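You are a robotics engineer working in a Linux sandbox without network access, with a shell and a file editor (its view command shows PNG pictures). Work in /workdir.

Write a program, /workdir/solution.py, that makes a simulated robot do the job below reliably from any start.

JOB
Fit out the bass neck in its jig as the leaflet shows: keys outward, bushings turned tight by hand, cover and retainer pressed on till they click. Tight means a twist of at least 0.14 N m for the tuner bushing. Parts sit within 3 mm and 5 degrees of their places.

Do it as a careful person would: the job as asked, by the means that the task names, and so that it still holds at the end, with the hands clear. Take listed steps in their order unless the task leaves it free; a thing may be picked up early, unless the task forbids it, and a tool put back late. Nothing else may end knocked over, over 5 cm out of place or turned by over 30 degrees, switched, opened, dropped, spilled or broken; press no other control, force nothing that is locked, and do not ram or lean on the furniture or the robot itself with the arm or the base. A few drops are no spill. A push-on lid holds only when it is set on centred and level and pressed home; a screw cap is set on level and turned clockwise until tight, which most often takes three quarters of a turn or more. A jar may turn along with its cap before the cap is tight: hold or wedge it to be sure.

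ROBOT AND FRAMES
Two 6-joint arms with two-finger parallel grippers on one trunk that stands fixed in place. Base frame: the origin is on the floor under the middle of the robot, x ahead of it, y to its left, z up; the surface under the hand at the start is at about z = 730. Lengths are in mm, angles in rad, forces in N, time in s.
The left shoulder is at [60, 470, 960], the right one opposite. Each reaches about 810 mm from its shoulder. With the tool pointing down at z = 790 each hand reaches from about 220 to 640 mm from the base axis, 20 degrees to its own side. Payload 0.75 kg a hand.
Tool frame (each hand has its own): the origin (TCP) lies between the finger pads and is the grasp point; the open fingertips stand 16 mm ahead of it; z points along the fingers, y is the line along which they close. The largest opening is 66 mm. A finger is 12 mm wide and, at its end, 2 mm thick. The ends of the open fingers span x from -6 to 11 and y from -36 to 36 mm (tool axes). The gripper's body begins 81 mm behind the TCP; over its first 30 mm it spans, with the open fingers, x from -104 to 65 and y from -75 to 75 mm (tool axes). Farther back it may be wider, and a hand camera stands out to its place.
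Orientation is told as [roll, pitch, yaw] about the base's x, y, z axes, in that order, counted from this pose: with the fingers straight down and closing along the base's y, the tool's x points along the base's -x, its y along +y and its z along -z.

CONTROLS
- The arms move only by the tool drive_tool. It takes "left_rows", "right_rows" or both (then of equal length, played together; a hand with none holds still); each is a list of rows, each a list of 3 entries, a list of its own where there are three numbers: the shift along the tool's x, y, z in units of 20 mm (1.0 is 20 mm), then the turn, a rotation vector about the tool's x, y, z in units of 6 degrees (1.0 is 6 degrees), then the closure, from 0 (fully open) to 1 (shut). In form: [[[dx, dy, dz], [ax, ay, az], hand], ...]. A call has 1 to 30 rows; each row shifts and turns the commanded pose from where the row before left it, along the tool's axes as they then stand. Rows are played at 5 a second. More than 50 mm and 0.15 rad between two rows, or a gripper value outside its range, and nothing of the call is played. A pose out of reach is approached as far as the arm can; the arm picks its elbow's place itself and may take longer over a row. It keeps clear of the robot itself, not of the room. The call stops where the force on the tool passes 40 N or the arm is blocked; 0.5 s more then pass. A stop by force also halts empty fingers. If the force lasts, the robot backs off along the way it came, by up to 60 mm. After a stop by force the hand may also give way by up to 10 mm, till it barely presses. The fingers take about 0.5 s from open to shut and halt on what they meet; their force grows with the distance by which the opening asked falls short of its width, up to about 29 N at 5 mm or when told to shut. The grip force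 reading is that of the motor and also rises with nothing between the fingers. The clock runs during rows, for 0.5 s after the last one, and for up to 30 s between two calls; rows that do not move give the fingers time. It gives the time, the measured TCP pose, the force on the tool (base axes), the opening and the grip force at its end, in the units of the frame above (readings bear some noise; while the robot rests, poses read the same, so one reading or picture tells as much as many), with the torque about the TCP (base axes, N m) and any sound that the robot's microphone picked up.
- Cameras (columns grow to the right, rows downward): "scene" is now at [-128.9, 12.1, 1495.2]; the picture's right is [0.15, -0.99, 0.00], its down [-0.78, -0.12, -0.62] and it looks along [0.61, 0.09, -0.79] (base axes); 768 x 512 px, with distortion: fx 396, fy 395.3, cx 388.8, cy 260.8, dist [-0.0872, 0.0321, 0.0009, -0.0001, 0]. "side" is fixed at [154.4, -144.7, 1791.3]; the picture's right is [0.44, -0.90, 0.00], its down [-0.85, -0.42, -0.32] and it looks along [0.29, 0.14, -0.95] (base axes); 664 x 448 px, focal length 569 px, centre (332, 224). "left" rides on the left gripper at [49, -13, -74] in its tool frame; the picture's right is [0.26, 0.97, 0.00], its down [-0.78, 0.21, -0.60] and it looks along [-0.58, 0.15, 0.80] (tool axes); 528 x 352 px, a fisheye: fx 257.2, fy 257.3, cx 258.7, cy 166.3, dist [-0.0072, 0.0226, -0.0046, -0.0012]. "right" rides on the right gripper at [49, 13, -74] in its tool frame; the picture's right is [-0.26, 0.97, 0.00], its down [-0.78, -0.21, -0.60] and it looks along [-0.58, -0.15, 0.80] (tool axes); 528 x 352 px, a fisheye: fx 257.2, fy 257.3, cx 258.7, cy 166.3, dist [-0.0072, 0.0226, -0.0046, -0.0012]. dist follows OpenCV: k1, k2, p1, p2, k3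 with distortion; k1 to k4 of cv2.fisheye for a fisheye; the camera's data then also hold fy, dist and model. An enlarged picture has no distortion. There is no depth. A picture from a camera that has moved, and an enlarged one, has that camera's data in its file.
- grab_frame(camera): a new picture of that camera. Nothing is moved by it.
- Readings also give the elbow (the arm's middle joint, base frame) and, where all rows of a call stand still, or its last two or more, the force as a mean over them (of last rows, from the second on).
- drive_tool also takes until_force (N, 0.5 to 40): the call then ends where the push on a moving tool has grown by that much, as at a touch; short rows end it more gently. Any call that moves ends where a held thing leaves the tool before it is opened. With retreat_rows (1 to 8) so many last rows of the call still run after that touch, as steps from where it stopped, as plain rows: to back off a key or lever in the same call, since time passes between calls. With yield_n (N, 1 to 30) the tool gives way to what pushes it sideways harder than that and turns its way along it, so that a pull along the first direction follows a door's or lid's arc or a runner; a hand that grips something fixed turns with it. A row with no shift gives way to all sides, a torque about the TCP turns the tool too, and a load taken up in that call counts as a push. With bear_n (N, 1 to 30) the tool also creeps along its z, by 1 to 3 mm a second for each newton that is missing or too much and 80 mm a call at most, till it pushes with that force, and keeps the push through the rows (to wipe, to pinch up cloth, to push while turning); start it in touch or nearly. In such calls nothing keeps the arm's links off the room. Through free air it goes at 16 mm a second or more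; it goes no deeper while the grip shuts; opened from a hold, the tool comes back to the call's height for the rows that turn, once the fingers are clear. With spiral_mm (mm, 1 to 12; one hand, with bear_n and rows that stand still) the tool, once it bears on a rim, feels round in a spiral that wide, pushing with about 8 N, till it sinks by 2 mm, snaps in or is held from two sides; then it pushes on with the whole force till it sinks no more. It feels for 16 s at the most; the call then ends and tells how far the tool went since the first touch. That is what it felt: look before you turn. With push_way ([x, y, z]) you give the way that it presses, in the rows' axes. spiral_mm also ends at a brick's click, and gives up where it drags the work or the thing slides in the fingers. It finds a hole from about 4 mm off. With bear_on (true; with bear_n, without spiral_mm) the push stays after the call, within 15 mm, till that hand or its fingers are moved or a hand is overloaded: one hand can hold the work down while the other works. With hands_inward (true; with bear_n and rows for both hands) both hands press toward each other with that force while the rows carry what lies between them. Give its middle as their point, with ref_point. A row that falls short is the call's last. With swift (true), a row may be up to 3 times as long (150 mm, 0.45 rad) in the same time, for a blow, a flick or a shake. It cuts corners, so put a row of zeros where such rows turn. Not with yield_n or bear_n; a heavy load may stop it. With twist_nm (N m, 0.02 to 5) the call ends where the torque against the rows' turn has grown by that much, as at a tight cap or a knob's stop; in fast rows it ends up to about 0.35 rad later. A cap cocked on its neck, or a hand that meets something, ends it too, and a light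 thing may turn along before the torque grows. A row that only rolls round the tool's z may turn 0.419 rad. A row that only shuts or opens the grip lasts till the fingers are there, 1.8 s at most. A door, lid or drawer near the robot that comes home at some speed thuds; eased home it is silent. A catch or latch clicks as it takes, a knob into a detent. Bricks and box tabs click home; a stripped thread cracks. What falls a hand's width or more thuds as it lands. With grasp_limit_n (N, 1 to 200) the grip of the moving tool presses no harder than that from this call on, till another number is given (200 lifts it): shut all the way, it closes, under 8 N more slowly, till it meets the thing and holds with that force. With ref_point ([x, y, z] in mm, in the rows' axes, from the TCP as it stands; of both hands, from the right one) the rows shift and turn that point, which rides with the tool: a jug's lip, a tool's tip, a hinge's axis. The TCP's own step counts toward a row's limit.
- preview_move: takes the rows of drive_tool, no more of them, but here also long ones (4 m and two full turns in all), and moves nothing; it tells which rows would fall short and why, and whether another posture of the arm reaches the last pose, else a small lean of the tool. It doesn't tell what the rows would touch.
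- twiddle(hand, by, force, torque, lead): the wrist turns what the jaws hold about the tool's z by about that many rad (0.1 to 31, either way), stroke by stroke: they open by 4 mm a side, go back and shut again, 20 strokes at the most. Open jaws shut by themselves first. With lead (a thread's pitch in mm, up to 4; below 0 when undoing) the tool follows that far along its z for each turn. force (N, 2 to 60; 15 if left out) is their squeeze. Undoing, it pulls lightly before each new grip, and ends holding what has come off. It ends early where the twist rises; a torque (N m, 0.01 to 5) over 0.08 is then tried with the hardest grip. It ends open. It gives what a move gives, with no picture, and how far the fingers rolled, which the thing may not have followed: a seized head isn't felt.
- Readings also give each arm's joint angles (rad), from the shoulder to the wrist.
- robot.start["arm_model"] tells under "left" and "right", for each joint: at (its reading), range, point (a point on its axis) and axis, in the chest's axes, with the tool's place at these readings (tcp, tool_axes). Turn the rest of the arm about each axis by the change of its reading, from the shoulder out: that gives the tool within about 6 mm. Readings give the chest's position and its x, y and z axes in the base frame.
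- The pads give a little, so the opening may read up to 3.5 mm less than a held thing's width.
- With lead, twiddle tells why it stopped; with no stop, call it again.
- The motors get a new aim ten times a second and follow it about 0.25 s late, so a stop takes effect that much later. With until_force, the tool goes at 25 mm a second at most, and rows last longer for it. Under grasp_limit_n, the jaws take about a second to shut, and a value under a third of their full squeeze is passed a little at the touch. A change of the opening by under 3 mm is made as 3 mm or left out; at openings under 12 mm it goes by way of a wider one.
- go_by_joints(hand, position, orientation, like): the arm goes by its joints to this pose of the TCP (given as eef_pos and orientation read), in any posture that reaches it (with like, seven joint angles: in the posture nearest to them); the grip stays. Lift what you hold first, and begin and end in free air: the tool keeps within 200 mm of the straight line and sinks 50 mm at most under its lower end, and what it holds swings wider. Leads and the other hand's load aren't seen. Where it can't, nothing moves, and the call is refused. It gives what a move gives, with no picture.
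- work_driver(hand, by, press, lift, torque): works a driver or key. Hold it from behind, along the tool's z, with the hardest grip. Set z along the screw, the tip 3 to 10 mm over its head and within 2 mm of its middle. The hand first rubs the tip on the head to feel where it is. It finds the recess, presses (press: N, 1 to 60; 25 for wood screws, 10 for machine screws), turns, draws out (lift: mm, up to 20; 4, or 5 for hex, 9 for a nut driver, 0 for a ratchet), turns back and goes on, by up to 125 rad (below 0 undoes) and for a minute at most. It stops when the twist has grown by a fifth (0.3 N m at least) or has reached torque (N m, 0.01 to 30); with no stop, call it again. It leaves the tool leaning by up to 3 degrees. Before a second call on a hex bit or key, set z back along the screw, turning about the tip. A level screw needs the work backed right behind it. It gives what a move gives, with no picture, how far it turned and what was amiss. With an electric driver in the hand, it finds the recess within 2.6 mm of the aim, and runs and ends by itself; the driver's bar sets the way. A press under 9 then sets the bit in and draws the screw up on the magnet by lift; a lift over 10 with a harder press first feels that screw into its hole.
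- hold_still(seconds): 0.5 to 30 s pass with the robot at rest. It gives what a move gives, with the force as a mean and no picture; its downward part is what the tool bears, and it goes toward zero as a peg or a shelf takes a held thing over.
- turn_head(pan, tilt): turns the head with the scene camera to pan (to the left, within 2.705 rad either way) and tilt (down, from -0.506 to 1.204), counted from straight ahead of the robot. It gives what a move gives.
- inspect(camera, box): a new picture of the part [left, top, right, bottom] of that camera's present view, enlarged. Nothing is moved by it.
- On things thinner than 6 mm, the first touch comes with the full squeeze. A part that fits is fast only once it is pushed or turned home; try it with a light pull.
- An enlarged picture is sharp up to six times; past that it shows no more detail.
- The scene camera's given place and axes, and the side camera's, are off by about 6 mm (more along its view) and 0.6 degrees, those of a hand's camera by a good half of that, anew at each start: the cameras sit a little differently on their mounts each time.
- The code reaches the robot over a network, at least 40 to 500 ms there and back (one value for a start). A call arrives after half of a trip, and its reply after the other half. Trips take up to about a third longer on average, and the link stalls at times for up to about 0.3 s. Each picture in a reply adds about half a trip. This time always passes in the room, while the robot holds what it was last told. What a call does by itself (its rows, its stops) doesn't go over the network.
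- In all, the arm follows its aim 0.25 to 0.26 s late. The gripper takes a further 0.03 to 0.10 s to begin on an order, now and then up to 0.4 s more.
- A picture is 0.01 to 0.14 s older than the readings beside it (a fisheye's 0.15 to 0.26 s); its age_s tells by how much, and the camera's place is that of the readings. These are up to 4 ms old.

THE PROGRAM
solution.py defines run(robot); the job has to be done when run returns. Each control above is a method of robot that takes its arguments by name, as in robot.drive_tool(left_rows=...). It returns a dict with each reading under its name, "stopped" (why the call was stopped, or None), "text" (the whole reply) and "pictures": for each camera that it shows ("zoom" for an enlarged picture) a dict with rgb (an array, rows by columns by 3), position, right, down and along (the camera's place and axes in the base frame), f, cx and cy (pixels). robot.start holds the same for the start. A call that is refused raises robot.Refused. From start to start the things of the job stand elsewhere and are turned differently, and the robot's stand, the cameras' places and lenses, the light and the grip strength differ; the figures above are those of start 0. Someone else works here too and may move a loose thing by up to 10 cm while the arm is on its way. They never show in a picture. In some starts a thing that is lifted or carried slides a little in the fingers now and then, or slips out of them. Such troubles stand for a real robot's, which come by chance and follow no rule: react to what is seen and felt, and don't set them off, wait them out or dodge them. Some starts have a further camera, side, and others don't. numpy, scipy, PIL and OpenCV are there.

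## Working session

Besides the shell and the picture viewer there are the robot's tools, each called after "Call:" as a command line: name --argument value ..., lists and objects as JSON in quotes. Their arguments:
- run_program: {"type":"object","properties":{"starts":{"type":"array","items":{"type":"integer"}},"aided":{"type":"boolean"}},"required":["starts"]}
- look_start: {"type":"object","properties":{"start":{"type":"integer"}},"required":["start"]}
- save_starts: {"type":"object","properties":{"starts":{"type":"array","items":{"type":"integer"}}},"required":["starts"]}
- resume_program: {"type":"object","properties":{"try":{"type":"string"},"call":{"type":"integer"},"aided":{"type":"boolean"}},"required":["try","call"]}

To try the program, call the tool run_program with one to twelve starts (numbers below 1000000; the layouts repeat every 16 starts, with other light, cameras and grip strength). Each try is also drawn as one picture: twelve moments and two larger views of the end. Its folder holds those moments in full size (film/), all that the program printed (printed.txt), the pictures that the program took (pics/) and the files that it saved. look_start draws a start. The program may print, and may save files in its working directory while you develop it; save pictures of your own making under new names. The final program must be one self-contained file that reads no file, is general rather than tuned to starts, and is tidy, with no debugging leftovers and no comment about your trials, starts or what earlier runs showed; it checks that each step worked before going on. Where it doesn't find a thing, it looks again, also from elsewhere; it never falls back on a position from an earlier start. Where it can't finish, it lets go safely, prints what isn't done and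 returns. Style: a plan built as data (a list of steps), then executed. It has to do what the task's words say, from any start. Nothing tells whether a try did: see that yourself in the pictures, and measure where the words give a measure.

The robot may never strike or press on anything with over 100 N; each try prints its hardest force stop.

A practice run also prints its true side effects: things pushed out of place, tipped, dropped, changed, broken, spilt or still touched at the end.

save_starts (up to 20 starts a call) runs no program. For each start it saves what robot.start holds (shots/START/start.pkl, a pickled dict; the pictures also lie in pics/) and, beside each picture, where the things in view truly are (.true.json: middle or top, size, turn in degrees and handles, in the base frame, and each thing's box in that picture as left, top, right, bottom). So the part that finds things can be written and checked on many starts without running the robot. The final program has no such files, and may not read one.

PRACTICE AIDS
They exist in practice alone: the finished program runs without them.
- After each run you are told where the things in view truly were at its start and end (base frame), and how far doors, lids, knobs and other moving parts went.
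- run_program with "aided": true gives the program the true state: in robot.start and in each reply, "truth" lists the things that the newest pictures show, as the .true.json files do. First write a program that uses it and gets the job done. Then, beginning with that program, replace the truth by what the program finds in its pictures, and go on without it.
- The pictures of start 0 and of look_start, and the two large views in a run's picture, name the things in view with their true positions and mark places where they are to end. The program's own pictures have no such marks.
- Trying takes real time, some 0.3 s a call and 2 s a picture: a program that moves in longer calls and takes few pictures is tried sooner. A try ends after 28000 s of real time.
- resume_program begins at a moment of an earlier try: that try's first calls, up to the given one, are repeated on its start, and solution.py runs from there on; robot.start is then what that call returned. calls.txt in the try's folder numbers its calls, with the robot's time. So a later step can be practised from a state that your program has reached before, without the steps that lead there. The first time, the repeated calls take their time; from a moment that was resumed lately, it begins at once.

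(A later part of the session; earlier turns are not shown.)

```bash
cd /workdir && cat src/i_plan.py src/j_hands.py src/m_job.py
```

```text
# ------------------------------------------------------------------ regrasping

TIP = np.array([3.7, 0.0, 16.0])
TURNS = np.arange(24) * 15 * DEG


def across(turns):
    return [np.array([np.cos(a), np.sin(a), 0.0]) for a in turns]


class Pinch:
    """Two faces to hold a part by: their middle, the line across them, and how far the tips pass."""

    def __init__(self, point, axis, width, depth, cost=0.0, corner=False):
        self.point, self.axis, self.width = np.array(point, float), axis, width
        self.depth, self.cost, self.corner = depth, cost, corner

    def tools(self):
        """The tool poses, in the part's frame, that make this pinch."""
        first = unit(np.cross(self.axis, np.cross(self.axis, Z if abs(self.axis[2]) < 0.9 else X)))
        for angle in np.arange(72) * 5 * DEG:
            z = rot(angle * self.axis) @ first
            R = np.c_[np.cross(self.axis, z), self.axis, z]
            if self.corner:
                down = R.T @ Z * np.sign(z[2])
                contact = TIP + 4.6 * X * np.clip(down[0] / 0.2, -1, 1) - self.depth * down
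            else:
                contact = TIP - self.depth * Z
            yield pose(R, self.point - R @ contact)


def resting(shape, up):
    """The pose of a shape that rests on the plane z = 0 with this direction of its own upward."""
    up = unit(np.array(up, float))
    R = rot(unit(np.cross(up, Z) + 1e-9 * X) * angle_between(up, Z))
    return pose(R, -(R @ shape.middle) * (1, 1, 0) - Z * (shape.corners @ up).min())


class Kind:
    """How parts of one kind rest and can be held; drop is how far one may be let fall."""

    def __init__(self, name, ups, pinches, drop=0.0):
        self.shape, self.drop = SHAPES[name], drop
        self.rests = [resting(self.shape, up) for up in ups]
        self.pinches = pinches
        self.cache = None

    @property
    def grips(self):
        """All tool poses round the part at which only the pads touch it, with their pinches."""
        if self.cache is None:
            grips = [(G, pinch) for pinch in self.pinches for G in pinch.tools()
                     if all(room_between(shape, G @ place, self.shape, np.eye(4), 1.0) > 0
                            for shape, place in hand_at(pinch.width + 1.5 + 30 * abs(pinch.axis[2])))]
            self.cache = np.array([G for G, _ in grips]), [pinch for _, pinch in grips]
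        return self.cache


KINDS = {
    "neck": Kind("neck", [], [Pinch((0, NECK_BALANCE, 17), side * ry(roll * DEG) @ X, 50.8, 8, abs(roll) / 5)
                              for side in (1, -1) for roll in (0, 4, 8, -4, -8)]),
    "tuner": Kind("tuner", [Z], [Pinch((0, 0, 33), axis, 9.2, 8) for axis in across(TURNS)]),
    "washer": Kind("washer", [Z, -Z], [Pinch((0, 0, 1), axis, 21.5, depth, cost, True) for axis in across(TURNS)
                                       for depth, cost in ((3.5, 0), (0.8, 0.5))], 3.5),
    "bushing": Kind("bushing", [Z, -Z], [Pinch((0, 0, 13.6), axis, 18.9, 3.5) for axis in across(TURNS[2::4])]),
    "nut": Kind("nut", [Z, -Z, Y, -Y], [Pinch((0, 0, 7), axis, 5, 1.5, 0, True) for axis in (Y, -Y)]
                + [Pinch((0, 0, 5.5), axis, 45.3, 3, 0.3) for axis in (X, -X)]),
    "cover": Kind("cover", [Z, -Z], [Pinch((0, 0, 10.7), axis, 31.4, 2.5, 0, True) for axis in (Y, -Y)]),
    "retainer": Kind("retainer", [Z, -Z], [Pinch((0, 0, 14.2), axis, 16, 3.5) for axis in across(TURNS)]),
}
PALM_CORNERS = np.vstack([solid[2] for solid in SHAPES["palm"].solids])
TIP_CORNERS = np.array([[-1.5, 0, 16], [8.9, 0, 16]])


class Carry:
    """One hand takes a part by a grip and sets it down at a pose."""

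    def __init__(self, arm, grip, pinch, goal, final):
        self.arm, self.grip, self.pinch, self.goal, self.final = arm, grip, pinch, goal, final


class Planner:
    """Finds the cheapest chain of carries that brings a part to one of its goals."""

    def __init__(self, cell, part):
        self.cell, self.part, self.kind = cell, part, KINDS[part.kind]
        self.grips, self.pinches = self.kind.grips
        self.arms = list(cell.arms.values())

    def costs(self, T, floor):
        """For each hand and grip, how awkward it is to hold the part at T above this floor."""
        slant = np.arccos(np.clip(-self.grips[:, :3, 2] @ T[2, :3], -1, 1))
        upright = np.flatnonzero(slant < 62 * DEG)
        tools = T @ self.grips[upright]
        low = (tools[:, 2, :3] @ PALM_CORNERS.T).min(1) + tools[:, 2, 3]
        tips = (tools[:, 2, :3] @ TIP_CORNERS.T).min(1) + tools[:, 2, 3]
        costs = np.full((2, len(self.grips)), np.inf, np.float32)
        free = (low > min(floor, 0.0) - 1) & (tips > floor - self.kind.drop - 0.1)
        for row, arm in zip(costs, self.arms):
            row[upright[free]] = 1 + (slant[upright[free]] / (40 * DEG)) ** 2 + arm.strain(tools[free])
        return costs.ravel() + np.tile([pinch.cost for pinch in self.pinches], 2)

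    def crowding(self, T, index, drop):
        """The cost of what stands near a grip on the part at T."""
        index %= len(self.grips)
        tool, width = T @ self.grips[index], self.pinches[index].width
        if min(self.cell.room(shifted(tool, drop * Z), opening, self.part, cap=1.0) for opening in (width, width + 6)) < -0.1:
            return np.inf
        room = self.cell.room(shifted(tool, 8 * Z), width + 10, self.part, cap=7.0)
        return np.inf if room < 1 else (1 - room / 7) ** 2 * 2

    def spots(self):
        """Level places with room for the part where it may be set down on its way."""
        found = []
        for x, z in ((JIG_X, POCKET_Z), (66.0, 0.0), (0.0, 0.0)):
            for y in np.arange(-300.0, 101.0, 40.0):
                points = np.vstack([ring(circle(r, x, y, 16), z + 8.0) for r in (1.0, 12.0, 24.0)])
                around_it = min(thing.shape.nearest(apply(inv(thing.T), points), 8.0)
                                for thing in self.cell.things if thing is not self.part)
                if around_it > 6 and (z == 0 or y > -140):
                    found.append((x, y, z))
        return found

    def plan(self, goals, barred=()):
        """The first carry of the best chain."""
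        part, kind = self.part, self.kind
        floor = apply(part.T, part.shape.corners)[:, 2].min()
        places = [part.T, *goals]
        table = [self.costs(T, min(floor, TABLE_Z)) for T in places]
        for index in barred:
            table[0][index] = np.inf
        chain = self.search(places, np.array(table), len(goals))
        if chain is None:
            for x, y, z in self.spots():
                for rest, turn in itertools.product(kind.rests, TURNS):
                    places.append(at(x, y, z, turn) @ rest)
                    table.append(self.costs(places[-1], z))
            chain = self.search(places, np.array(table), len(goals))
        if chain is None:
            raise Trouble(f"no way is seen to carry the {part.kind}")
        index, place = chain[1][1], chain[1][0]
        arm, k = self.arms[index // len(self.grips)], index % len(self.grips)
        carry = Carry(arm, self.grips[k], self.pinches[k], places[place], place <= len(goals))
        carry.index, carry.count = index, len(chain) // 2
        return carry

    def search(self, places, table, goals):
        """The (place, grip) pairs of the cheapest chain; what stands around is checked as needed."""
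        used = np.flatnonzero(np.isfinite(table).sum(0) > 1)
        table, checked = table[:, used], set()
        for _ in range(400 if len(used) else 0):
            to_go = [np.where((np.arange(len(places)) - 1) % len(places) < goals, 0, np.inf)]
            held = []
            while len(held) < 5 and not (held and np.isfinite(to_go[-1][0])):
                ends = np.flatnonzero(np.isfinite(to_go[-1]))
                if not len(ends):
                    return None
                held.append((table[ends] + to_go[-1][ends, None]).min(0))
                to_go.append((table + held[-1]).min(1))
            if not np.isfinite(to_go[-1][0]):
                return None
            chain, place = [], 0
            for holding, rest in zip(held[::-1], to_go[-2::-1]):
                grip = np.argmin(table[place] + holding)
                chain += [(place, grip), (np.argmin(table[:, grip] + rest), grip)]
                place = chain[-1][0]
            fresh = [(k, pair) for k, pair in enumerate(chain) if (k % 2, pair) not in checked]
            if not fresh:
                return [(place, used[grip]) for place, grip in chain]
            for k, (place, grip) in fresh:
                table[place, grip] += self.crowding(places[place], used[grip], self.kind.drop * (k % 2))
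                checked.add((k % 2, (place, grip)))
        return None
# ------------------------------------------------------------------- handling

ON_THE_FLAT = spread(5, 0.1, 0.2, 10)
NECK_WEIGHT = 7.0


class Lost(Trouble):
    """A part is not where it was thought to be."""


def pushing(force):
    return np.array([0, 0, -force, 0, 0, 0.0])


def about(point, T, deviations):
    """The covariance of a pose T whose deviations (mm, degrees) are told about another point."""
    A = carry(point, T[:3, 3])
    return A @ np.diag(np.array(deviations) * (1, 1, 1, DEG, DEG, DEG)) ** 2 @ A.T


class Hands(Cell):
    """Picking up, setting down and seating."""

    def opening_for(self, part, job):
        tool = shifted(part.T @ job.grip, 4 * Z)
        widths = np.minimum(OPENING, job.pinch.width + np.array([20.0, 15.0, 10.0, 7.0]))
        return max(widths, key=lambda w: min(self.room(tool, w, part), (w - job.pinch.width) / 2, 3.5))

    def pick(self, part, job):
        """Take a part by a grip and lift it; False if it lies otherwise than planned for."""
        arm, expected = job.arm, part.T
        opening = self.opening_for(part, job)
        arm.closure = 1 - opening / OPENING
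        over = apply(part.T, part.shape.corners)[:, 2].max() - apply(part.T @ job.grip, TIP_CORNERS)[:, 2].min() + 3
        self.travel(arm, shifted(part.T @ job.grip, max(over + 4, 24) * Z))
        for attempt in range(4):
            if not self.look(arm, apply(part.T, job.pinch.point), part, ON_THE_FLAT):
                raise Lost(f"a {part.kind} is not where it was seen")
            moved = gap(expected, part.T)
            if length(moved[:3]) > 6 or length(moved[3:]) > 10 * DEG:
                return False
            arm.settle(shifted(part.T @ job.grip, (10 if opening > job.pinch.width + 18 else max(over, 8)) * Z), 1.0, 3)
            if attempt == 0:
                self.look(arm, apply(part.T, job.pinch.point), part, ON_THE_FLAT)
            arm.move(part.T @ job.grip, 5)
            if length(gap(part.T @ job.grip, arm.tool)[:3]) < 2.2:
                break
            arm.move(shifted(arm.tool, 14 * Z), 7)
        arm.grip(0)
        if abs(arm.width + 1.0 - job.pinch.width) > 2.5:
            arm.grip(job.pinch.width + 16)
            arm.move(shifted(arm.tool, 30 * Z), 8)
            raise Lost(f"the fingers did not close on the {part.kind}")
        inside = inv(arm.tool) @ part.T
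        inside[1, 3] -= apply(inside, job.pinch.point)[1]
        part.put(inside, about(apply(inside, job.pinch.point), inside, (1, 0.3, 1, 2, 4, 3)), arm)
        arm.held, arm.job, arm.load = part, job, -pushing(NECK_WEIGHT * (part.kind == "neck"))
        arm.move(shifted(arm.tool, 22 * Z), 6)
        self.check_hold(arm)
        return True

    def check_hold(self, arm, target=None, watcher=None, size=220):
        """See how the part sits in the fingers now."""
        part, inside = arm.held, self.belief[arm.held]
        pivot = apply(inside, arm.job.pinch.point)
        self.belief.fade(part, 1.0, about(pivot, inside, (0.15, 0.03, 0.15, 0.2, 0.5, 0.5)))
        slide = about(pivot, inside, (2.5, 0.3, 2.5, 3, 10, 10) if part.kind != "neck" else (3, 0.3, 2, 1.5, 3, 1))
        if not self.look(watcher or arm, apply(arm.tool, pivot) if target is None else target, part, slide, size):
            raise Lost(f"the {part.kind} is not in the fingers as it should be")

    def holding_at(self, arm, T, rise=0.0):
        """The tool's pose that has the held part at T, or so much above it."""
        return shifted(T, rise * Z) @ inv(self.belief[arm.held])

    def release(self, arm, T, cov):
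        """Open the fingers and lift them off the part, which is then expected at T."""
        part = arm.held
        arm.load = np.zeros(6)
        arm.grip(arm.width + 9)
        part.put(T, cov)
        arm.held = None
        arm.move(shifted(arm.tool, 28 * Z), 9)

    def set_down(self, arm, T):
        """Stand the held part on a level place."""
        part = arm.held
        self.travel(arm, self.holding_at(arm, T, 14))
        self.check_hold(arm)
        rise = next((h for h in np.arange(0, 6, 0.5)
                     if self.room(self.holding_at(arm, T, h), arm.width, part, cap=1.0) > 0), 6.0)
        arm.move(self.holding_at(arm, T, rise - 0.7), 4)
        self.release(arm, shifted(T, (part.T[:3, 3] - T[:3, 3]) * (1, 1, 0)), spread(1.2, 0.1, 0.2, 3))
        if not self.look(arm, part.centre, part, ON_THE_FLAT):
            raise Lost(f"the {part.kind} did not stay as it was set down")

    def bring(self, part, goals):
        """Get a part into a hand that can take it to one of the goals, regrasping on the way."""
        for _ in range(9):
            job = Planner(self, part).plan(goals)
            if self.pick(part, job):
                if job.final:
                    return job.arm, job.goal
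                self.set_down(job.arm, job.goal)
        raise Trouble(f"the {part.kind} could not be brought to its place")

    def seat(self, arm, goal, rim, sink, force=4.0, tip=(0, 0, 0)):
        """Put the held part's tip into its hole. It meets the rim so high above the goal, and must sink so far."""
        part = arm.held

        def height():
            return apply(part.T, tip)[2] - apply(goal, tip)[2]

        self.travel(arm, self.holding_at(arm, goal, rim + 12))
        for attempt in range(4):
            self.check_hold(arm, apply(goal, tip) + rim * Z)
            arm.settle(self.holding_at(arm, goal, rim + 3.5), 0.8, 3, apply(self.belief[part], tip))
            self.check_hold(arm, apply(goal, tip) + rim * Z)
            arm.move(self.holding_at(arm, goal, rim - 1), 3)
            for round_ in range(4):
                if height() < rim - sink:
                    return
                arm.stir(self.holding_at(arm, goal, rim - sink - 0.3), 1.6 + 0.5 * round_, pushing(force))
            if height() < rim - sink:
                return
            arm.move(shifted(arm.tool, 12 * Z), 4)
        raise Trouble(f"the {part.kind} does not go in")
# -------------------------------------------------------------------- the job

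POCKETS = [at(JIG_X + x, y, POCKET_Z, 0 if x > 0 else np.pi) for x, y in HOLES]
NECK_HOME = at(JIG_X, 0, NECK_Z)


class Fitter(Hands):
    """The steps of the leaflet."""

    def parts(self, kind, fitted=False):
        return [thing for thing in self.things if thing.kind == kind and thing.fitted == fitted]

    def sits(self, arm, part, goal, shift, tilt):
        """Whether the part is seen to be at its goal."""
        if not self.look(arm, part.centre, part, spread(3, 3, 8, 8)):
            raise Lost(f"the {part.kind} is not seen where it was put")
        miss = gap(goal, part.T)
        return length(miss[:3]) < shift and length(miss[3:5]) < tilt * DEG

    def fit_tuner(self, part):
        taken = [tuner.T[:3, 3] for tuner in self.parts("tuner", True)]
        arm, goal = self.bring(part, [T for T in POCKETS if all(length(T[:3, 3] - p) > 20 for p in taken)])
        self.seat(arm, goal, PLATE_Z - POCKET_Z, 2.3)
        arm.follow(arm.line(self.holding_at(arm, goal), 2), pushing(3))
        self.release(arm, goal, spread(0.5, 1.5, 3, 1.5))
        return self.sits(arm, part, goal, 1.5, 3.5)

    def fit_neck(self, neck):
        """One hand holds the neck where it balances; the other's camera watches the holes meet the posts."""
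        head, rim = np.array([0, -255.0, 0]), POCKET_Z + POST_TOP - NECK_Z
        arm, goal = self.bring(neck, [NECK_HOME])
        watcher = next(other for other in self.arms.values() if other is not arm)
        watcher.closure, watcher.parked = 0.0, False
        self.cross(watcher, self.vantage(watcher, apply(goal, head + 50 * Z), 70, 45))
        self.look(watcher, apply(goal, head), size=300)

        def watch():
            self.check_hold(arm, apply(neck.T, head + HEAD_Z * Z), watcher, 300)
            return apply(neck.T, head) - apply(goal, head)

        arm.move(self.holding_at(arm, pose(goal[:3, :3], neck.T[:3, 3] * (1, 1, 0)), NECK_Z + rim + 16), 8)
        self.check_hold(arm, size=340)
        arm.follow(arm.paced([arm.q, *arm.line(self.holding_at(arm, goal, rim + 16), 30)], 12))
        watch()
        for attempt in range(5):
            arm.settle(self.holding_at(arm, goal, rim + 7), 1.2, 3, apply(self.belief[neck], head))
            if length(watch()[:2]) < 2.0:
                arm.move(self.holding_at(arm, goal, rim - 13), 3)
                if watch()[2] < rim - 5:
                    break
                arm.move(shifted(arm.tool, 24 * Z), 4)
        else:
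            raise Trouble("the neck does not go over the posts")
        arm.move(self.holding_at(arm, goal, 2), 3)
        for attempt in range(6):
            print('==', watch(), six(gap(goal, neck.T)))
            if watch()[2] < 1.2:
                break
            arm.stir(self.holding_at(arm, goal), 1.5 + 0.4 * attempt, pushing(4))
        self.release(arm, goal, about(apply(goal, head), goal, (0.7, 0.7, 2, 0.3, 0.5, 0.1)))
        self.look(watcher, apply(goal, head + HEAD_Z * Z), neck, size=300)
        print('==', apply(neck.T, head) - apply(goal, head), six(gap(goal, neck.T)))
```

```bash
cd /workdir && cat dev/harness.py dev/common.py dev/e7.py dev/e8.py dev/mk dev/ov dev/off.py dev/sub.py; cat dev/lib.py
```

```text
# ------------------------------------------------------------ dev harness
import pickle, os, sys, time, types
np.set_printoptions(precision=2,suppress=True,linewidth=200)
class Proxy:
    def __init__(s,robot): s.robot=robot; s.start=robot.start; s.Refused=robot.Refused; s.calls=0; s.truth=robot.start.get('truth'); s.t=robot.start['t']
    def __getattr__(s,name):
        f=getattr(s.robot,name)
        def call(**k):
            r=f(**k); s.calls+=1; s.last=r; s.truth=r.get('truth') or s.truth; s.t=r.get('t',s.t)
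            for line in r['text'].split('\n'):
                if any(w in line.lower() for w in ('sound','click','thud','crack','heard')): print('   [%d] %s'%(s.calls,line[:200]))
            return r
        return call
class _P(pickle.Pickler):
    def persistent_id(s,o):
        if isinstance(o,Proxy): return ('robot',)
        if isinstance(o,Shape):
            for k,v in SHAPES.items():
                if v is o: return ('shape',k)
        if isinstance(o,(type,types.FunctionType)) and globals().get(o.__name__) is o and o.__module__==Shape.__module__: return ('g',o.__name__)
class _U(pickle.Unpickler):
    def persistent_load(s,p): return s.robot if p[0]=='robot' else SHAPES[p[1]] if p[0]=='shape' else globals()[p[1]]
def checkpoint(cell,name,**extra):
    rb=cell.robot
    with open(f'state_{name}.pkl','wb') as f: _P(f).dump((cell,extra,rb.calls,rb.start,rb.truth))
    print(f'== checkpoint {name} call {rb.calls} t {rb.t}')
def restore(robot,path):
    with open(path,'rb') as f:
        u=_U(f); u.robot=robot; cell,extra,robot.calls,robot.start,robot.truth=u.load()
    for a in cell.arms.values():
        if a.trim.ndim==2: a.trim=np.zeros(6); a.synced=True
        a.phase=getattr(a,'phase',0.)
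    return cell,extra
def overlay(view,items,txt=None):
    im=view.rgb[...,::-1].copy()
    for shape,T,others in items:
        t=Trace(view,shape,T,others,most=1200)
        if not len(t.uv): continue
        for u,q in zip(t.uv,t.support()):
            cv2.circle(im,(int(u[0]*16),int(u[1]*16)),10,(255,255,0) if q>.4 else (0,0,255),-1,cv2.LINE_AA,4)
    if txt: cv2.putText(im,txt,(5,15),0,.5,(0,255,255))
    return im
def shot(cell,view,txt=''):
    items=[(t.shape,t.T,[(o.shape,o.T) for o in cell.things if o is not t]) for t in cell.things]
    cv2.imwrite(f'ov_{cell.robot.calls:04d}.jpg',overlay(view,items,f'{cell.robot.calls} {txt}'),[1,88])
def six(g): return '['+' '.join('%.2f'%v for v in g[:3])+' | '+' '.join('%.1f'%(v/DEG) for v in g[3:])+']'
def truth_list(rb,n):
    out=[]
    for t in (rb.truth['things'] if isinstance(rb.truth,dict) else rb.truth):
        c=np.array(t['centre'])-(n[0],n[1],740); z=t['foot_top_z'][0]-740; y=t['yaw']*DEG; k=t['name'].split()[-1]
        if k=='tuner': y+=np.pi/2; c=c-rz(y)@(21.3,-6.8,0)
        if k in('nut','neck'): y+=np.pi/2
        out.append((k,at(c[0],c[1],z,y),t))
    return out
def truth_setup(cell):
    rb=cell.robot; things=rb.truth['things'] if isinstance(rb.truth,dict) else rb.truth
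    cell.n=n=[t['centre'] for t in things if 'neck' in t['name']][0][:2]
    for a in cell.arms.values(): a.stand(inv(at(n[0],n[1],740)))
    for k,T,t in truth_list(rb,n):
        if t['tilt']<3: cell.things.append(Thing(k,cell.belief,T,spread(1,.1,.1,.3 if k=='neck' else 3)))
def traced(cls,name,show):
    f=getattr(cls,name)
    def g(s,*a,**k):
        pre=show(s,None,True,*a,**k); r=f(s,*a,**k); show(s,(r,pre),False,*a,**k); return r
    setattr(cls,name,g)
_line=[]
def _measure(s,r,before,view,thing,*a,**k):
    if before: return thing.T.copy()
    f,T0=r
    if f.span>120 or thing.kind not in('kit','neck'): _line.append(f'{thing.kind}:{f.score:.2f}/{f.span:.0f}'+('' if f.found else '!')+(' d'+six(gap(T0,thing.T)) if thing.kind!='kit' and length(gap(T0,thing.T)*[1,1,1,30,30,30])>.8 else ''))
    s._view=view
def _look(s,r,before,arm,*a,**k):
    if before: _line.clear(); return
    print(f'  [{s.robot.calls}] look {arm.hand[0]}',*_line); shot(s,s._view); del s._view
def _settle(s,r,before,T,*a,**k):
    if before: return s.robot.calls
    print(f'  [{s.robot.calls}] settle {s.robot.calls-r[1]}x',gap(T,s.tool)[:3])
def _move(s,r,before,T,*a,**k):
    if not before: print(f'  [{s.robot.calls}] move',gap(T,s.tool)[:3],'F',s.force)
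def _follow(s,r,before,path,wrench=0.,*a,**k):
    if not before and np.any(wrench): print(f'  [{s.robot.calls}] push',gap(s.place_of(path[-1]),s.tool)[:3],'F',s.force)
def _grip(s,r,before,w,*a,**k):
    if not before: print(f'  [{s.robot.calls}] grip {w:.0f} ->',s.width,s.reply[s.hand+'_finger_force'])
def _plan(s,r,before,*a,**k):
    if before: return time.process_time()
    c=r[0]; U=s.part.T@c.grip; V=c.goal@c.grip; tl=lambda U:round(angle_between(U[:3,2],-Z)/DEG*np.sign(-U[2,0]))
    print(f'[{s.cell.robot.calls}] t={s.cell.robot.t} plan {s.part.kind} {c.arm.hand} n={c.count} from',s.part.T[:3,3].round(),'to',c.goal[:3,3].round(),f'tilt {tl(U)} {tl(V)} w={c.pinch.width} d={c.pinch.depth} cpu {time.process_time()-r[1]:.1f}')
for _c,_n,_f in ((Cell,'measure',_measure),(Cell,'look',_look),(Arm,'settle',_settle),(Arm,'move',_move),(Arm,'follow',_follow),(Arm,'grip',_grip),(Planner,'plan',_plan)): traced(_c,_n,_f)
import builtins
_log=[]
def print(*a,**k):
    if not _log: _log.append(open('log.txt','w',buffering=1))
    builtins.print(*a,**k,file=_log[0])
    if str(a[0]).startswith(('==','!!')): builtins.print(*a,**k)
def bearing(arm,p):
    d=np.asarray(p)-apply(arm.base,shoulder(arm.hand)); return np.arctan2(d[1],d[0])
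def reachable(arm,T):
    out=apply(T,-HAND*Z)-apply(arm.base,shoulder(arm.hand))
    if length(out)>REACH: return False
    q=arm.joints(T); return (q>JOINT_LOW+.08).all() and (q<JOINT_HIGH-.08).all() and q[4]>.25
def looking(arm,target,distance,swing,tilt):
    for extra in np.arange(0,60,4)*DEG:
        T=tool_at(target,bearing(arm,target)+swing*(1-extra),min(tilt+extra,50*DEG))@at(25,0,-distance)
        if reachable(arm,T): return T
def look(cell,arm,target,things,size=220,txt=''):
    v=cell.hand_view(arm,target,size); T0=v.T.copy(); P=apply(arm.tool,(0,0,45))
    fs=[cell.measure(v,t) for t in things]; d=apply(v.T@inv(T0),P)-P
    print(f'  [{cell.robot.calls}] look',arm.hand,txt,'moved',d,' '.join(f'{t.kind}:{f.score:.2f}/{f.span:.0f}' for t,f in zip(things,fs))); shot(cell,v,txt); return fs
def calibrate(cell):
    neck=[t for t in cell.things if t.kind=='neck'][0]
    for a in cell.arms.values(): a.jump(a.base@PARKING[a.hand]); a.parked=True
    for h,target in (('right',(JIG_X,-270,16)),('left',(JIG_X-30,270,20))):
        a=cell.arms[h]; f=cell.measure_fingers(a); print('fingers',round(f.score,2))
        for k,(d,s,t) in enumerate(((130,0,0),(90,30,10),(80,-60,0),(70,-30,40),(70,60,35),(70,90,-10),(80,-90,20))):
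            cell.travel(a,looking(a,np.array(target,float),d,s*DEG,t*DEG))
            look(cell,a,None if k<2 else target,[cell.kit,neck],300)
        print(h,cell.belief[h,'joints']/DEG,six(gap(mount(h),cell.belief[h,'mount'])))
def run(robot):
    cell,_=restore(Proxy(robot),'/workdir/runs/022_start5/state_tuners.pkl')
    neck=cell.parts('neck')[0]; a=cell.arms['left']; b=cell.arms['right']
    for y in (20,50,80,-10):
        pinch=Pinch((0,y,18),X,2*neck_half_width(y),12); R=tool_at((0,0,0),-np.pi/2,10*DEG)[:3,:3]
        G=pose(R,pinch.point-R@(TIP-12*Z)); job=Carry(a,G,pinch,None,True)
        a.closure=0; cell.travel(a,shifted(neck.T@G,35*Z)); cell.look(a,apply(neck.T,pinch.point),neck,spread(3,.1,.1,.5),300)
        a.settle(shifted(neck.T@G,26*Z),1,3); a.move(neck.T@G,5); a.grip(0); T0=neck.T.copy()
        H=inv(a.tool)@neck.T; neck.put(H,about(apply(H,pinch.point),H,(1,.5,1,3,4,1.5)),a); a.held=neck; a.job=job
        a.load=np.r_[0,0,5,0,0,0]; a.move(shifted(a.tool,35*Z),4)
        r=cell.robot.hold_still(seconds=2); a.read(r); print('==',y,'F',a.force,'M',a.moment,'w',a.width)
        for k in range(2):
            cell.belief.fade(neck,1,about(apply(H,pinch.point),H,(.5,.2,.5,1,2,.5)))
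            cell.look(a,apply(neck.T,pinch.point+(0,60,8)),neck,about(apply(H,pinch.point),H,(2,.5,2,5,8,2)),340); print('== hangs',six(gap(T0,neck.T)),[t for t in cell.robot.truth if 'neck' in t['name']][0]['foot_top_z'])
            a.read(cell.robot.hold_still(seconds=10))
        a.move(T0@inv(H),4); cell.release(a,T0,spread(2,.1,.1,1))
def run(robot):
    cell,_=restore(Proxy(robot),'/workdir/runs/022_start5/state_tuners.pkl')
    neck=cell.parts('neck')[0]; neck.put(np.eye(4),spread(.5,.1,.05,.1))
    cell.fit_neck(neck); neck.fitted=True
    checkpoint(cell,'neck')
#!/bin/bash
# mk EXPERIMENT.py : solution.py = sources + harness + experiment
cd /workdir; { for f in src/[a-y]_*.py dev/harness.py "$@"; do cat $f; echo; echo; done; } > solution.py; python -c "import ast;ast.parse(open('/workdir/solution.py').read())"
#!/usr/bin/env python
# ov RUN [first last [cols [size]]] or ov RUN n1,n2,n3 : montage of overlays -> /tmp/a.png
import sys,glob,cv2,re
exec(open('/workdir/dev/plot.py').read())
d=glob.glob('/workdir/runs/'+sys.argv[1]+'*')[0]; fs=sorted(glob.glob(d+'/ov_*.jpg')); num=lambda f:int(re.findall(r'ov_(\d+)',f)[0]); a=sys.argv[2:]
if a and ',' in a[0]: want=[int(x) for x in a[0].split(',') if x]; fs=[f for f in fs if num(f) in want]; a=[0,0]+a[1:]
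elif a: fs=[f for f in fs if int(a[0])<=num(f)<=int(a[1])]
cols=int(a[2]) if len(a)>2 else 4; size=int(a[3]) if len(a)>3 else 400
ims=[cv2.imread(f) for f in fs[:24]]; ims=[cv2.resize(i,None,fx=size/i.shape[1],fy=size/i.shape[1],interpolation=cv2.INTER_AREA) for i in ims]
grid(ims,min(cols,len(ims)),'/tmp/a.png'); print([num(f) for f in fs])
exec(open('/workdir/dev/lib.py').read()); exec(open('/workdir/dev/harness.py').read())
print=builtins.print
class R: start=dict(t=0); Refused=None
def state(p): return restore(Proxy(R()),glob.glob('/workdir/runs/'+p)[0])
def sub(f,a,b):
    f='/workdir/'+f; s=open(f).read(); assert s.count(a)==1,(f,a,s.count(a)); open(f,'w').write(s.replace(a,b))
def cut(f,a,b,new):
    """replace from marker a up to (not including) marker b (None = end)"""
    f='/workdir/'+f; s=open(f).read(); assert s.count(a)==1,(f,a,s.count(a)); i=s.index(a); j=len(s) if b is None else s.index(b,i+1); open(f,'w').write(s[:i]+new+s[j:])
import glob, pickle, json, time, os, sys
for _f in sorted(glob.glob('/workdir/src/[a-z]_*.py')): exec(compile(open(_f).read(),_f,'exec'))
exec(open('/workdir/dev/plot.py').read())
np.set_printoptions(precision=2,suppress=True,linewidth=200)
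def loadpic(f):
    p=json.load(open(f[:-4]+'.json')); p['rgb']=cv2.imread(f)[...,::-1].copy(); return p
def overlay(view,items,others=(),k=1,box=None,txt=None,gamma=1,col=None):
    im=view.rgb[...,::-1].copy()
    if gamma!=1: im=(255*(im/255)**gamma).astype(np.uint8)
    x0=y0=0
    if box is not None:
        x0,y0,x1,y1=[int(b) for b in box]; x0=max(x0,0);y0=max(y0,0); im=im[y0:y1,x0:x1]
    if k!=1: im=cv2.resize(im,None,fx=k,fy=k,interpolation=cv2.INTER_CUBIC)
    for shape,T in items:
        t=Trace(view,shape,T,others,most=3000)
        if not len(t.uv): continue
        s=t.support()
        for u,q in zip(t.uv,s):
            p=((u-(x0,y0)+.5)*k-.5)*16
            cv2.circle(im,(int(p[0]),int(p[1])),10,col or ((255,255,0) if q>.4 else (0,0,255)),-1,cv2.LINE_AA,4)
    if txt: cv2.putText(im,txt,(5,15),0,.5,(0,255,255))
    return im
def bundle(build,par,free,shots,blurs=(4,3,2,1.5,1,1),sig=3.0,verbose=True,shared=None):
    """build(par)->Shape with a fixed row topology (use RAW rows). shots: list of dict(view,T,cov,others)."""
    par=dict(par); par0=dict(par)
    for s in shots: s.setdefault('prior',s['T'].copy())
    class Fixed:
        counts=None
    orig=Shape.line
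    def make(p,record):
        if record: Fixed.counts=[]
        it=iter(Fixed.counts)
        def line(self,a,b,face,other,smooth=False,weight=1.0):
            a,b=np.asarray(a,float),np.asarray(b,float); size=length(b-a)
            if record: n=max(1,int(round(size/self.step))); Fixed.counts.append(n)
            else: n=next(it)
            for k in range(n): self.rows.append(np.r_[a+(b-a)*(k+.5)/n,(b-a)/size,face,other,smooth,weight*size/n])
            return self
        Shape.line=line; done=Shape.done
        raw=[]
        def d(self): raw.append(np.array(self.rows)[:,:3]); return done(self) if record else self
        Shape.done=d
        try: S=build(p)
        finally: Shape.line=orig; Shape.done=done
        return S,raw[-1]
    from scipy.spatial import cKDTree
    n=len(free)
    for blur in blurs:
        S,raw=make(par,True); tree=cKDTree(raw)
        dP=np.stack([(make({**par,k:par[k]+.01},False)[1]-raw)/.01 for k in free],-1) if n else np.zeros(raw.shape+(0,))
        trs=[]
        for s in shots:
            for v in s.get('views',[s.get('view')]):
                t=Trace(v,S,s['T'],s.get('others',()),most=1500).search(2.5*blur+2)
                if not len(t.uv): continue
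                idx=tree.query(t.points)[1]
                Jp=np.einsum('ni,nik->nk',t.jacobian[:,:3]@s['T'][:3,:3],dP[idx]); trs.append(([id(x) for x in shots].index(id(s)),t,Jp))
        m=0 if shared is None else len(shared); N=n+6*len(shots)+m; x=np.zeros(N)
        for _ in range(6):
            H=np.zeros((N,N)); b=np.zeros(N)
            H[:n,:n]+=np.eye(n)/sig**2; b[:n]+=(np.array([par0[k]-par[k] for k in free])-x[:n])/sig**2
            for j,s in enumerate(shots):
                sl=slice(n+6*j,n+6*j+6); F=np.linalg.inv(s['cov']); ix=np.r_[n+6*j+np.arange(6),N-m+np.arange(m)]; A=np.c_[np.eye(6),-s['G']] if m else np.eye(6)
                H[np.ix_(ix,ix)]+=A.T@F@A; b[ix]+=A.T@F@(gap(s['T'],s['prior'])-A@x[ix])
            if m: H[N-m:,N-m:]+=np.diag(1/shared**2); b[N-m:]-=x[N-m:]/shared**2
            for j,t,Jp in trs:
                ix=np.r_[np.arange(n),n+6*j+np.arange(6)]; J=np.c_[Jp,t.jacobian]
                miss,sure=t.pull(J@x[ix],np.hypot(blur,.15*t.scale)); w=sure*t.span/12/(.15*blur**2+(.1*t.scale)**2)
                H[np.ix_(ix,ix)]+=J.T@(J*w[:,None]); b[ix]+=J.T@(w*miss)
            x+=np.linalg.solve(H,b)
        for i,k in enumerate(free): par[k]+=x[i]
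        for j,s in enumerate(shots): s['T']=nudged(s['T'],x[n+6*j:n+6*j+6])
    sd=np.sqrt(np.diag(np.linalg.inv(H)))
    if verbose: print(' '.join(f'{k}={par[k]:.2f}±{sd[i]:.2f}' for i,k in enumerate(free)))
    return par,build(par)
def ortho(view,T,x0,x1,y0,y1,z,k,step=10,gamma=1):
    Xs,Ys=np.meshgrid(x1-(np.arange((x1-x0)*k)+.5)/k,y1-(np.arange((y1-y0)*k)+.5)/k,indexing='ij')
    uv=view.project(apply(T,np.stack([Xs,Ys,Xs*0+z],-1))).astype(np.float32)
    a=cv2.remap(view.rgb,uv[...,0],uv[...,1],cv2.INTER_CUBIC)[...,::-1].copy()
    if gamma!=1: a=(255*(a/255)**gamma).astype(np.uint8)
    for x in range(x0,x1+1,step): cv2.putText(a,str(x),(2,int((x1-x)*k)+4),0,.35,(0,255,255))
    for y in range(y0,y1+1,step): cv2.putText(a,str(y),(int((y1-y)*k)-14,12),0,.3,(0,255,255))
    for x in range(x0,x1+1,step):
        for y in range(y0,y1+1,step): cv2.circle(a,(int((y1-y)*k),int((x1-x)*k)),1,(0,0,255),-1)
    return a
def ray(view,uv):
    from scipy.optimize import least_squares
    r=least_squares(lambda a: view.pixels(np.r_[a,1.])-uv,np.zeros(2)); return view.T[:3,:3]@unit(np.r_[r.x,1])
def crop(view,box,k,gamma=1,step=20):
    x0,y0,x1,y1=box; im=view.rgb[y0:y1,x0:x1,::-1]; im=(255*(im/255)**gamma).astype(np.uint8)
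    im=cv2.resize(im,None,fx=k,fy=k,interpolation=cv2.INTER_CUBIC)
    xs=range(-(-x0//step)*step,x1,step); ys=range(-(-y0//step)*step,y1,step)
    for x in xs: cv2.putText(im,str(x),(int((x-x0+.5)*k)-10,12),0,.35,(0,255,255))
    for y in ys: cv2.putText(im,str(y),(2,int((y-y0+.5)*k)+4),0,.35,(0,255,255))
    for x in xs:
        for y in ys: cv2.circle(im,(int((x-x0+.5)*k),int((y-y0+.5)*k)),1,(0,0,255),-1)
    return im
def triangulate(obs):
    A=np.zeros((3,3)); b=np.zeros(3); R=[]
    for v,uv in obs:
        d=ray(v,np.array(uv,float)); M=np.eye(3)-np.outer(d,d); A+=M; b+=M@v.eye; R.append((M,v.eye))
    p=np.linalg.solve(A,b); return p,[round(length(M@(p-e)),2) for M,e in R]
```

View /workdir/start0/pics/000_scene.png

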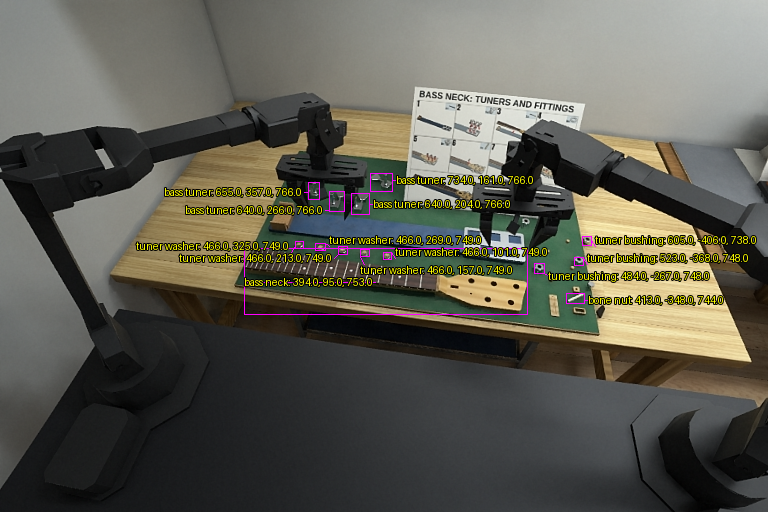

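```bash
cd /workdir && cat runs/026_start5/log.txt | cut -c1-200; dev/ov 026 270 290 3 520; ls runs/026_start5 runs/026_start5/pics | head -80
```

```text
[246] t=579.0 plan neck left n=1 from [0. 0. 0.] to [146.   0.  27.] tilt 10 10 w=50.8 d=8 cpu 0.0
  [250] look l neck:0.88/1248
  [253] settle 3x [-0.72  0.93  0.15]
  [254] look l neck:0.87/1276
  [255] move [ 0.11 -0.32  1.12] F [ 0.5 -0.9 -1.3]
  [256] grip 0 -> 49.8 30.1
  [257] move [ 0.27  0.17 -1.86] F [-1.7  3.  -6. ]
  [258] look l neck:0.89/1321
  [260] look r kit:0.89/1523 neck:0.91/466 d[0.16 -1.66 0.18 | -0.4 -0.1 -0.0]
  [261] move [-0.17  0.39 -2.47] F [-1.5  0.6 -7.4]
  [262] look l kit:0.80/306 neck:0.86/1307
  [264] look r kit:0.56/135 neck:0.87/1749 d[-0.76 -0.10 -0.57 | 0.2 0.1 0.1]
  [267] settle 3x [ 2.09 -1.53  3.74]
  [268] look r kit:0.47/140! neck:0.85/1772
  [270] settle 2x [0.16 0.05 1.66]
  [271] look r kit:0.31/150! neck:0.84/1735
  [272] move [ 0.27  1.18 -1.29] F [-0.1  0.5 -6.3]
  [273] look r kit:0.57/283 neck:0.87/1582
  [274] move [ 0.64 -0.76  1.01] F [-0.1  0.4 -6.3]
  [275] look r kit:0.76/544 neck:0.78/1431
== [ 0.33 -0.69  4.82] [0.81 -0.70 2.56 | -0.5 -0.1 -0.1]
  [276] look r kit:0.79/542 neck:0.76/1441
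  [277] push [-1.29  0.79 -3.23] F [-0.1 -0.5 -3.5]
  [278] look r kit:0.79/573 neck:0.84/1422
== [-0.88  0.49 -1.14] [-1.32 0.48 -2.89 | -0.4 0.1 0.1]
  [279] look r kit:0.80/563 neck:0.84/1422
  [280] grip 59 -> 58.8 0.0
  [281] move [-2.19  1.39 -8.33] F [ 0.6 -0.2 -1. ]
  [282] look r kit:0.80/559 neck:0.84/1421 d[-1.40 0.43 -2.97 | -0.4 -0.1 0.1]
== [-0.9   0.44 -1.32] [-1.40 0.43 -2.97 | -0.4 -0.1 0.1]
== checkpoint neck call 282 t 649.2
[271, 273, 275, 276, 278, 279, 282]
runs/026_start5:
calls.txt
film
film.png
log.txt
ov_0250.jpg
ov_0254.jpg
ov_0258.jpg
ov_0260.jpg
ov_0262.jpg
ov_0264.jpg
ov_0268.jpg
ov_0271.jpg
ov_0273.jpg
ov_0275.jpg
ov_0276.jpg
ov_0278.jpg
ov_0279.jpg
ov_0282.jpg
pics
printed.txt
solution.py
state_neck.pkl

runs/026_start5/pics:
293_zoom.json
293_zoom.png
297_zoom.json
297_zoom.png
301_zoom.json
301_zoom.png
305_zoom.json
305_zoom.png
308_zoom.json
308_zoom.png
310_zoom.json
310_zoom.png
312_zoom.json
312_zoom.png
316_zoom.json
316_zoom.png
319_zoom.json
319_zoom.png
321_zoom.json
321_zoom.png
323_zoom.json
323_zoom.png
324_zoom.json
324_zoom.png
327_zoom.json
327_zoom.png
328_zoom.json
328_zoom.png
331_zoom.json
331_zoom.png
```

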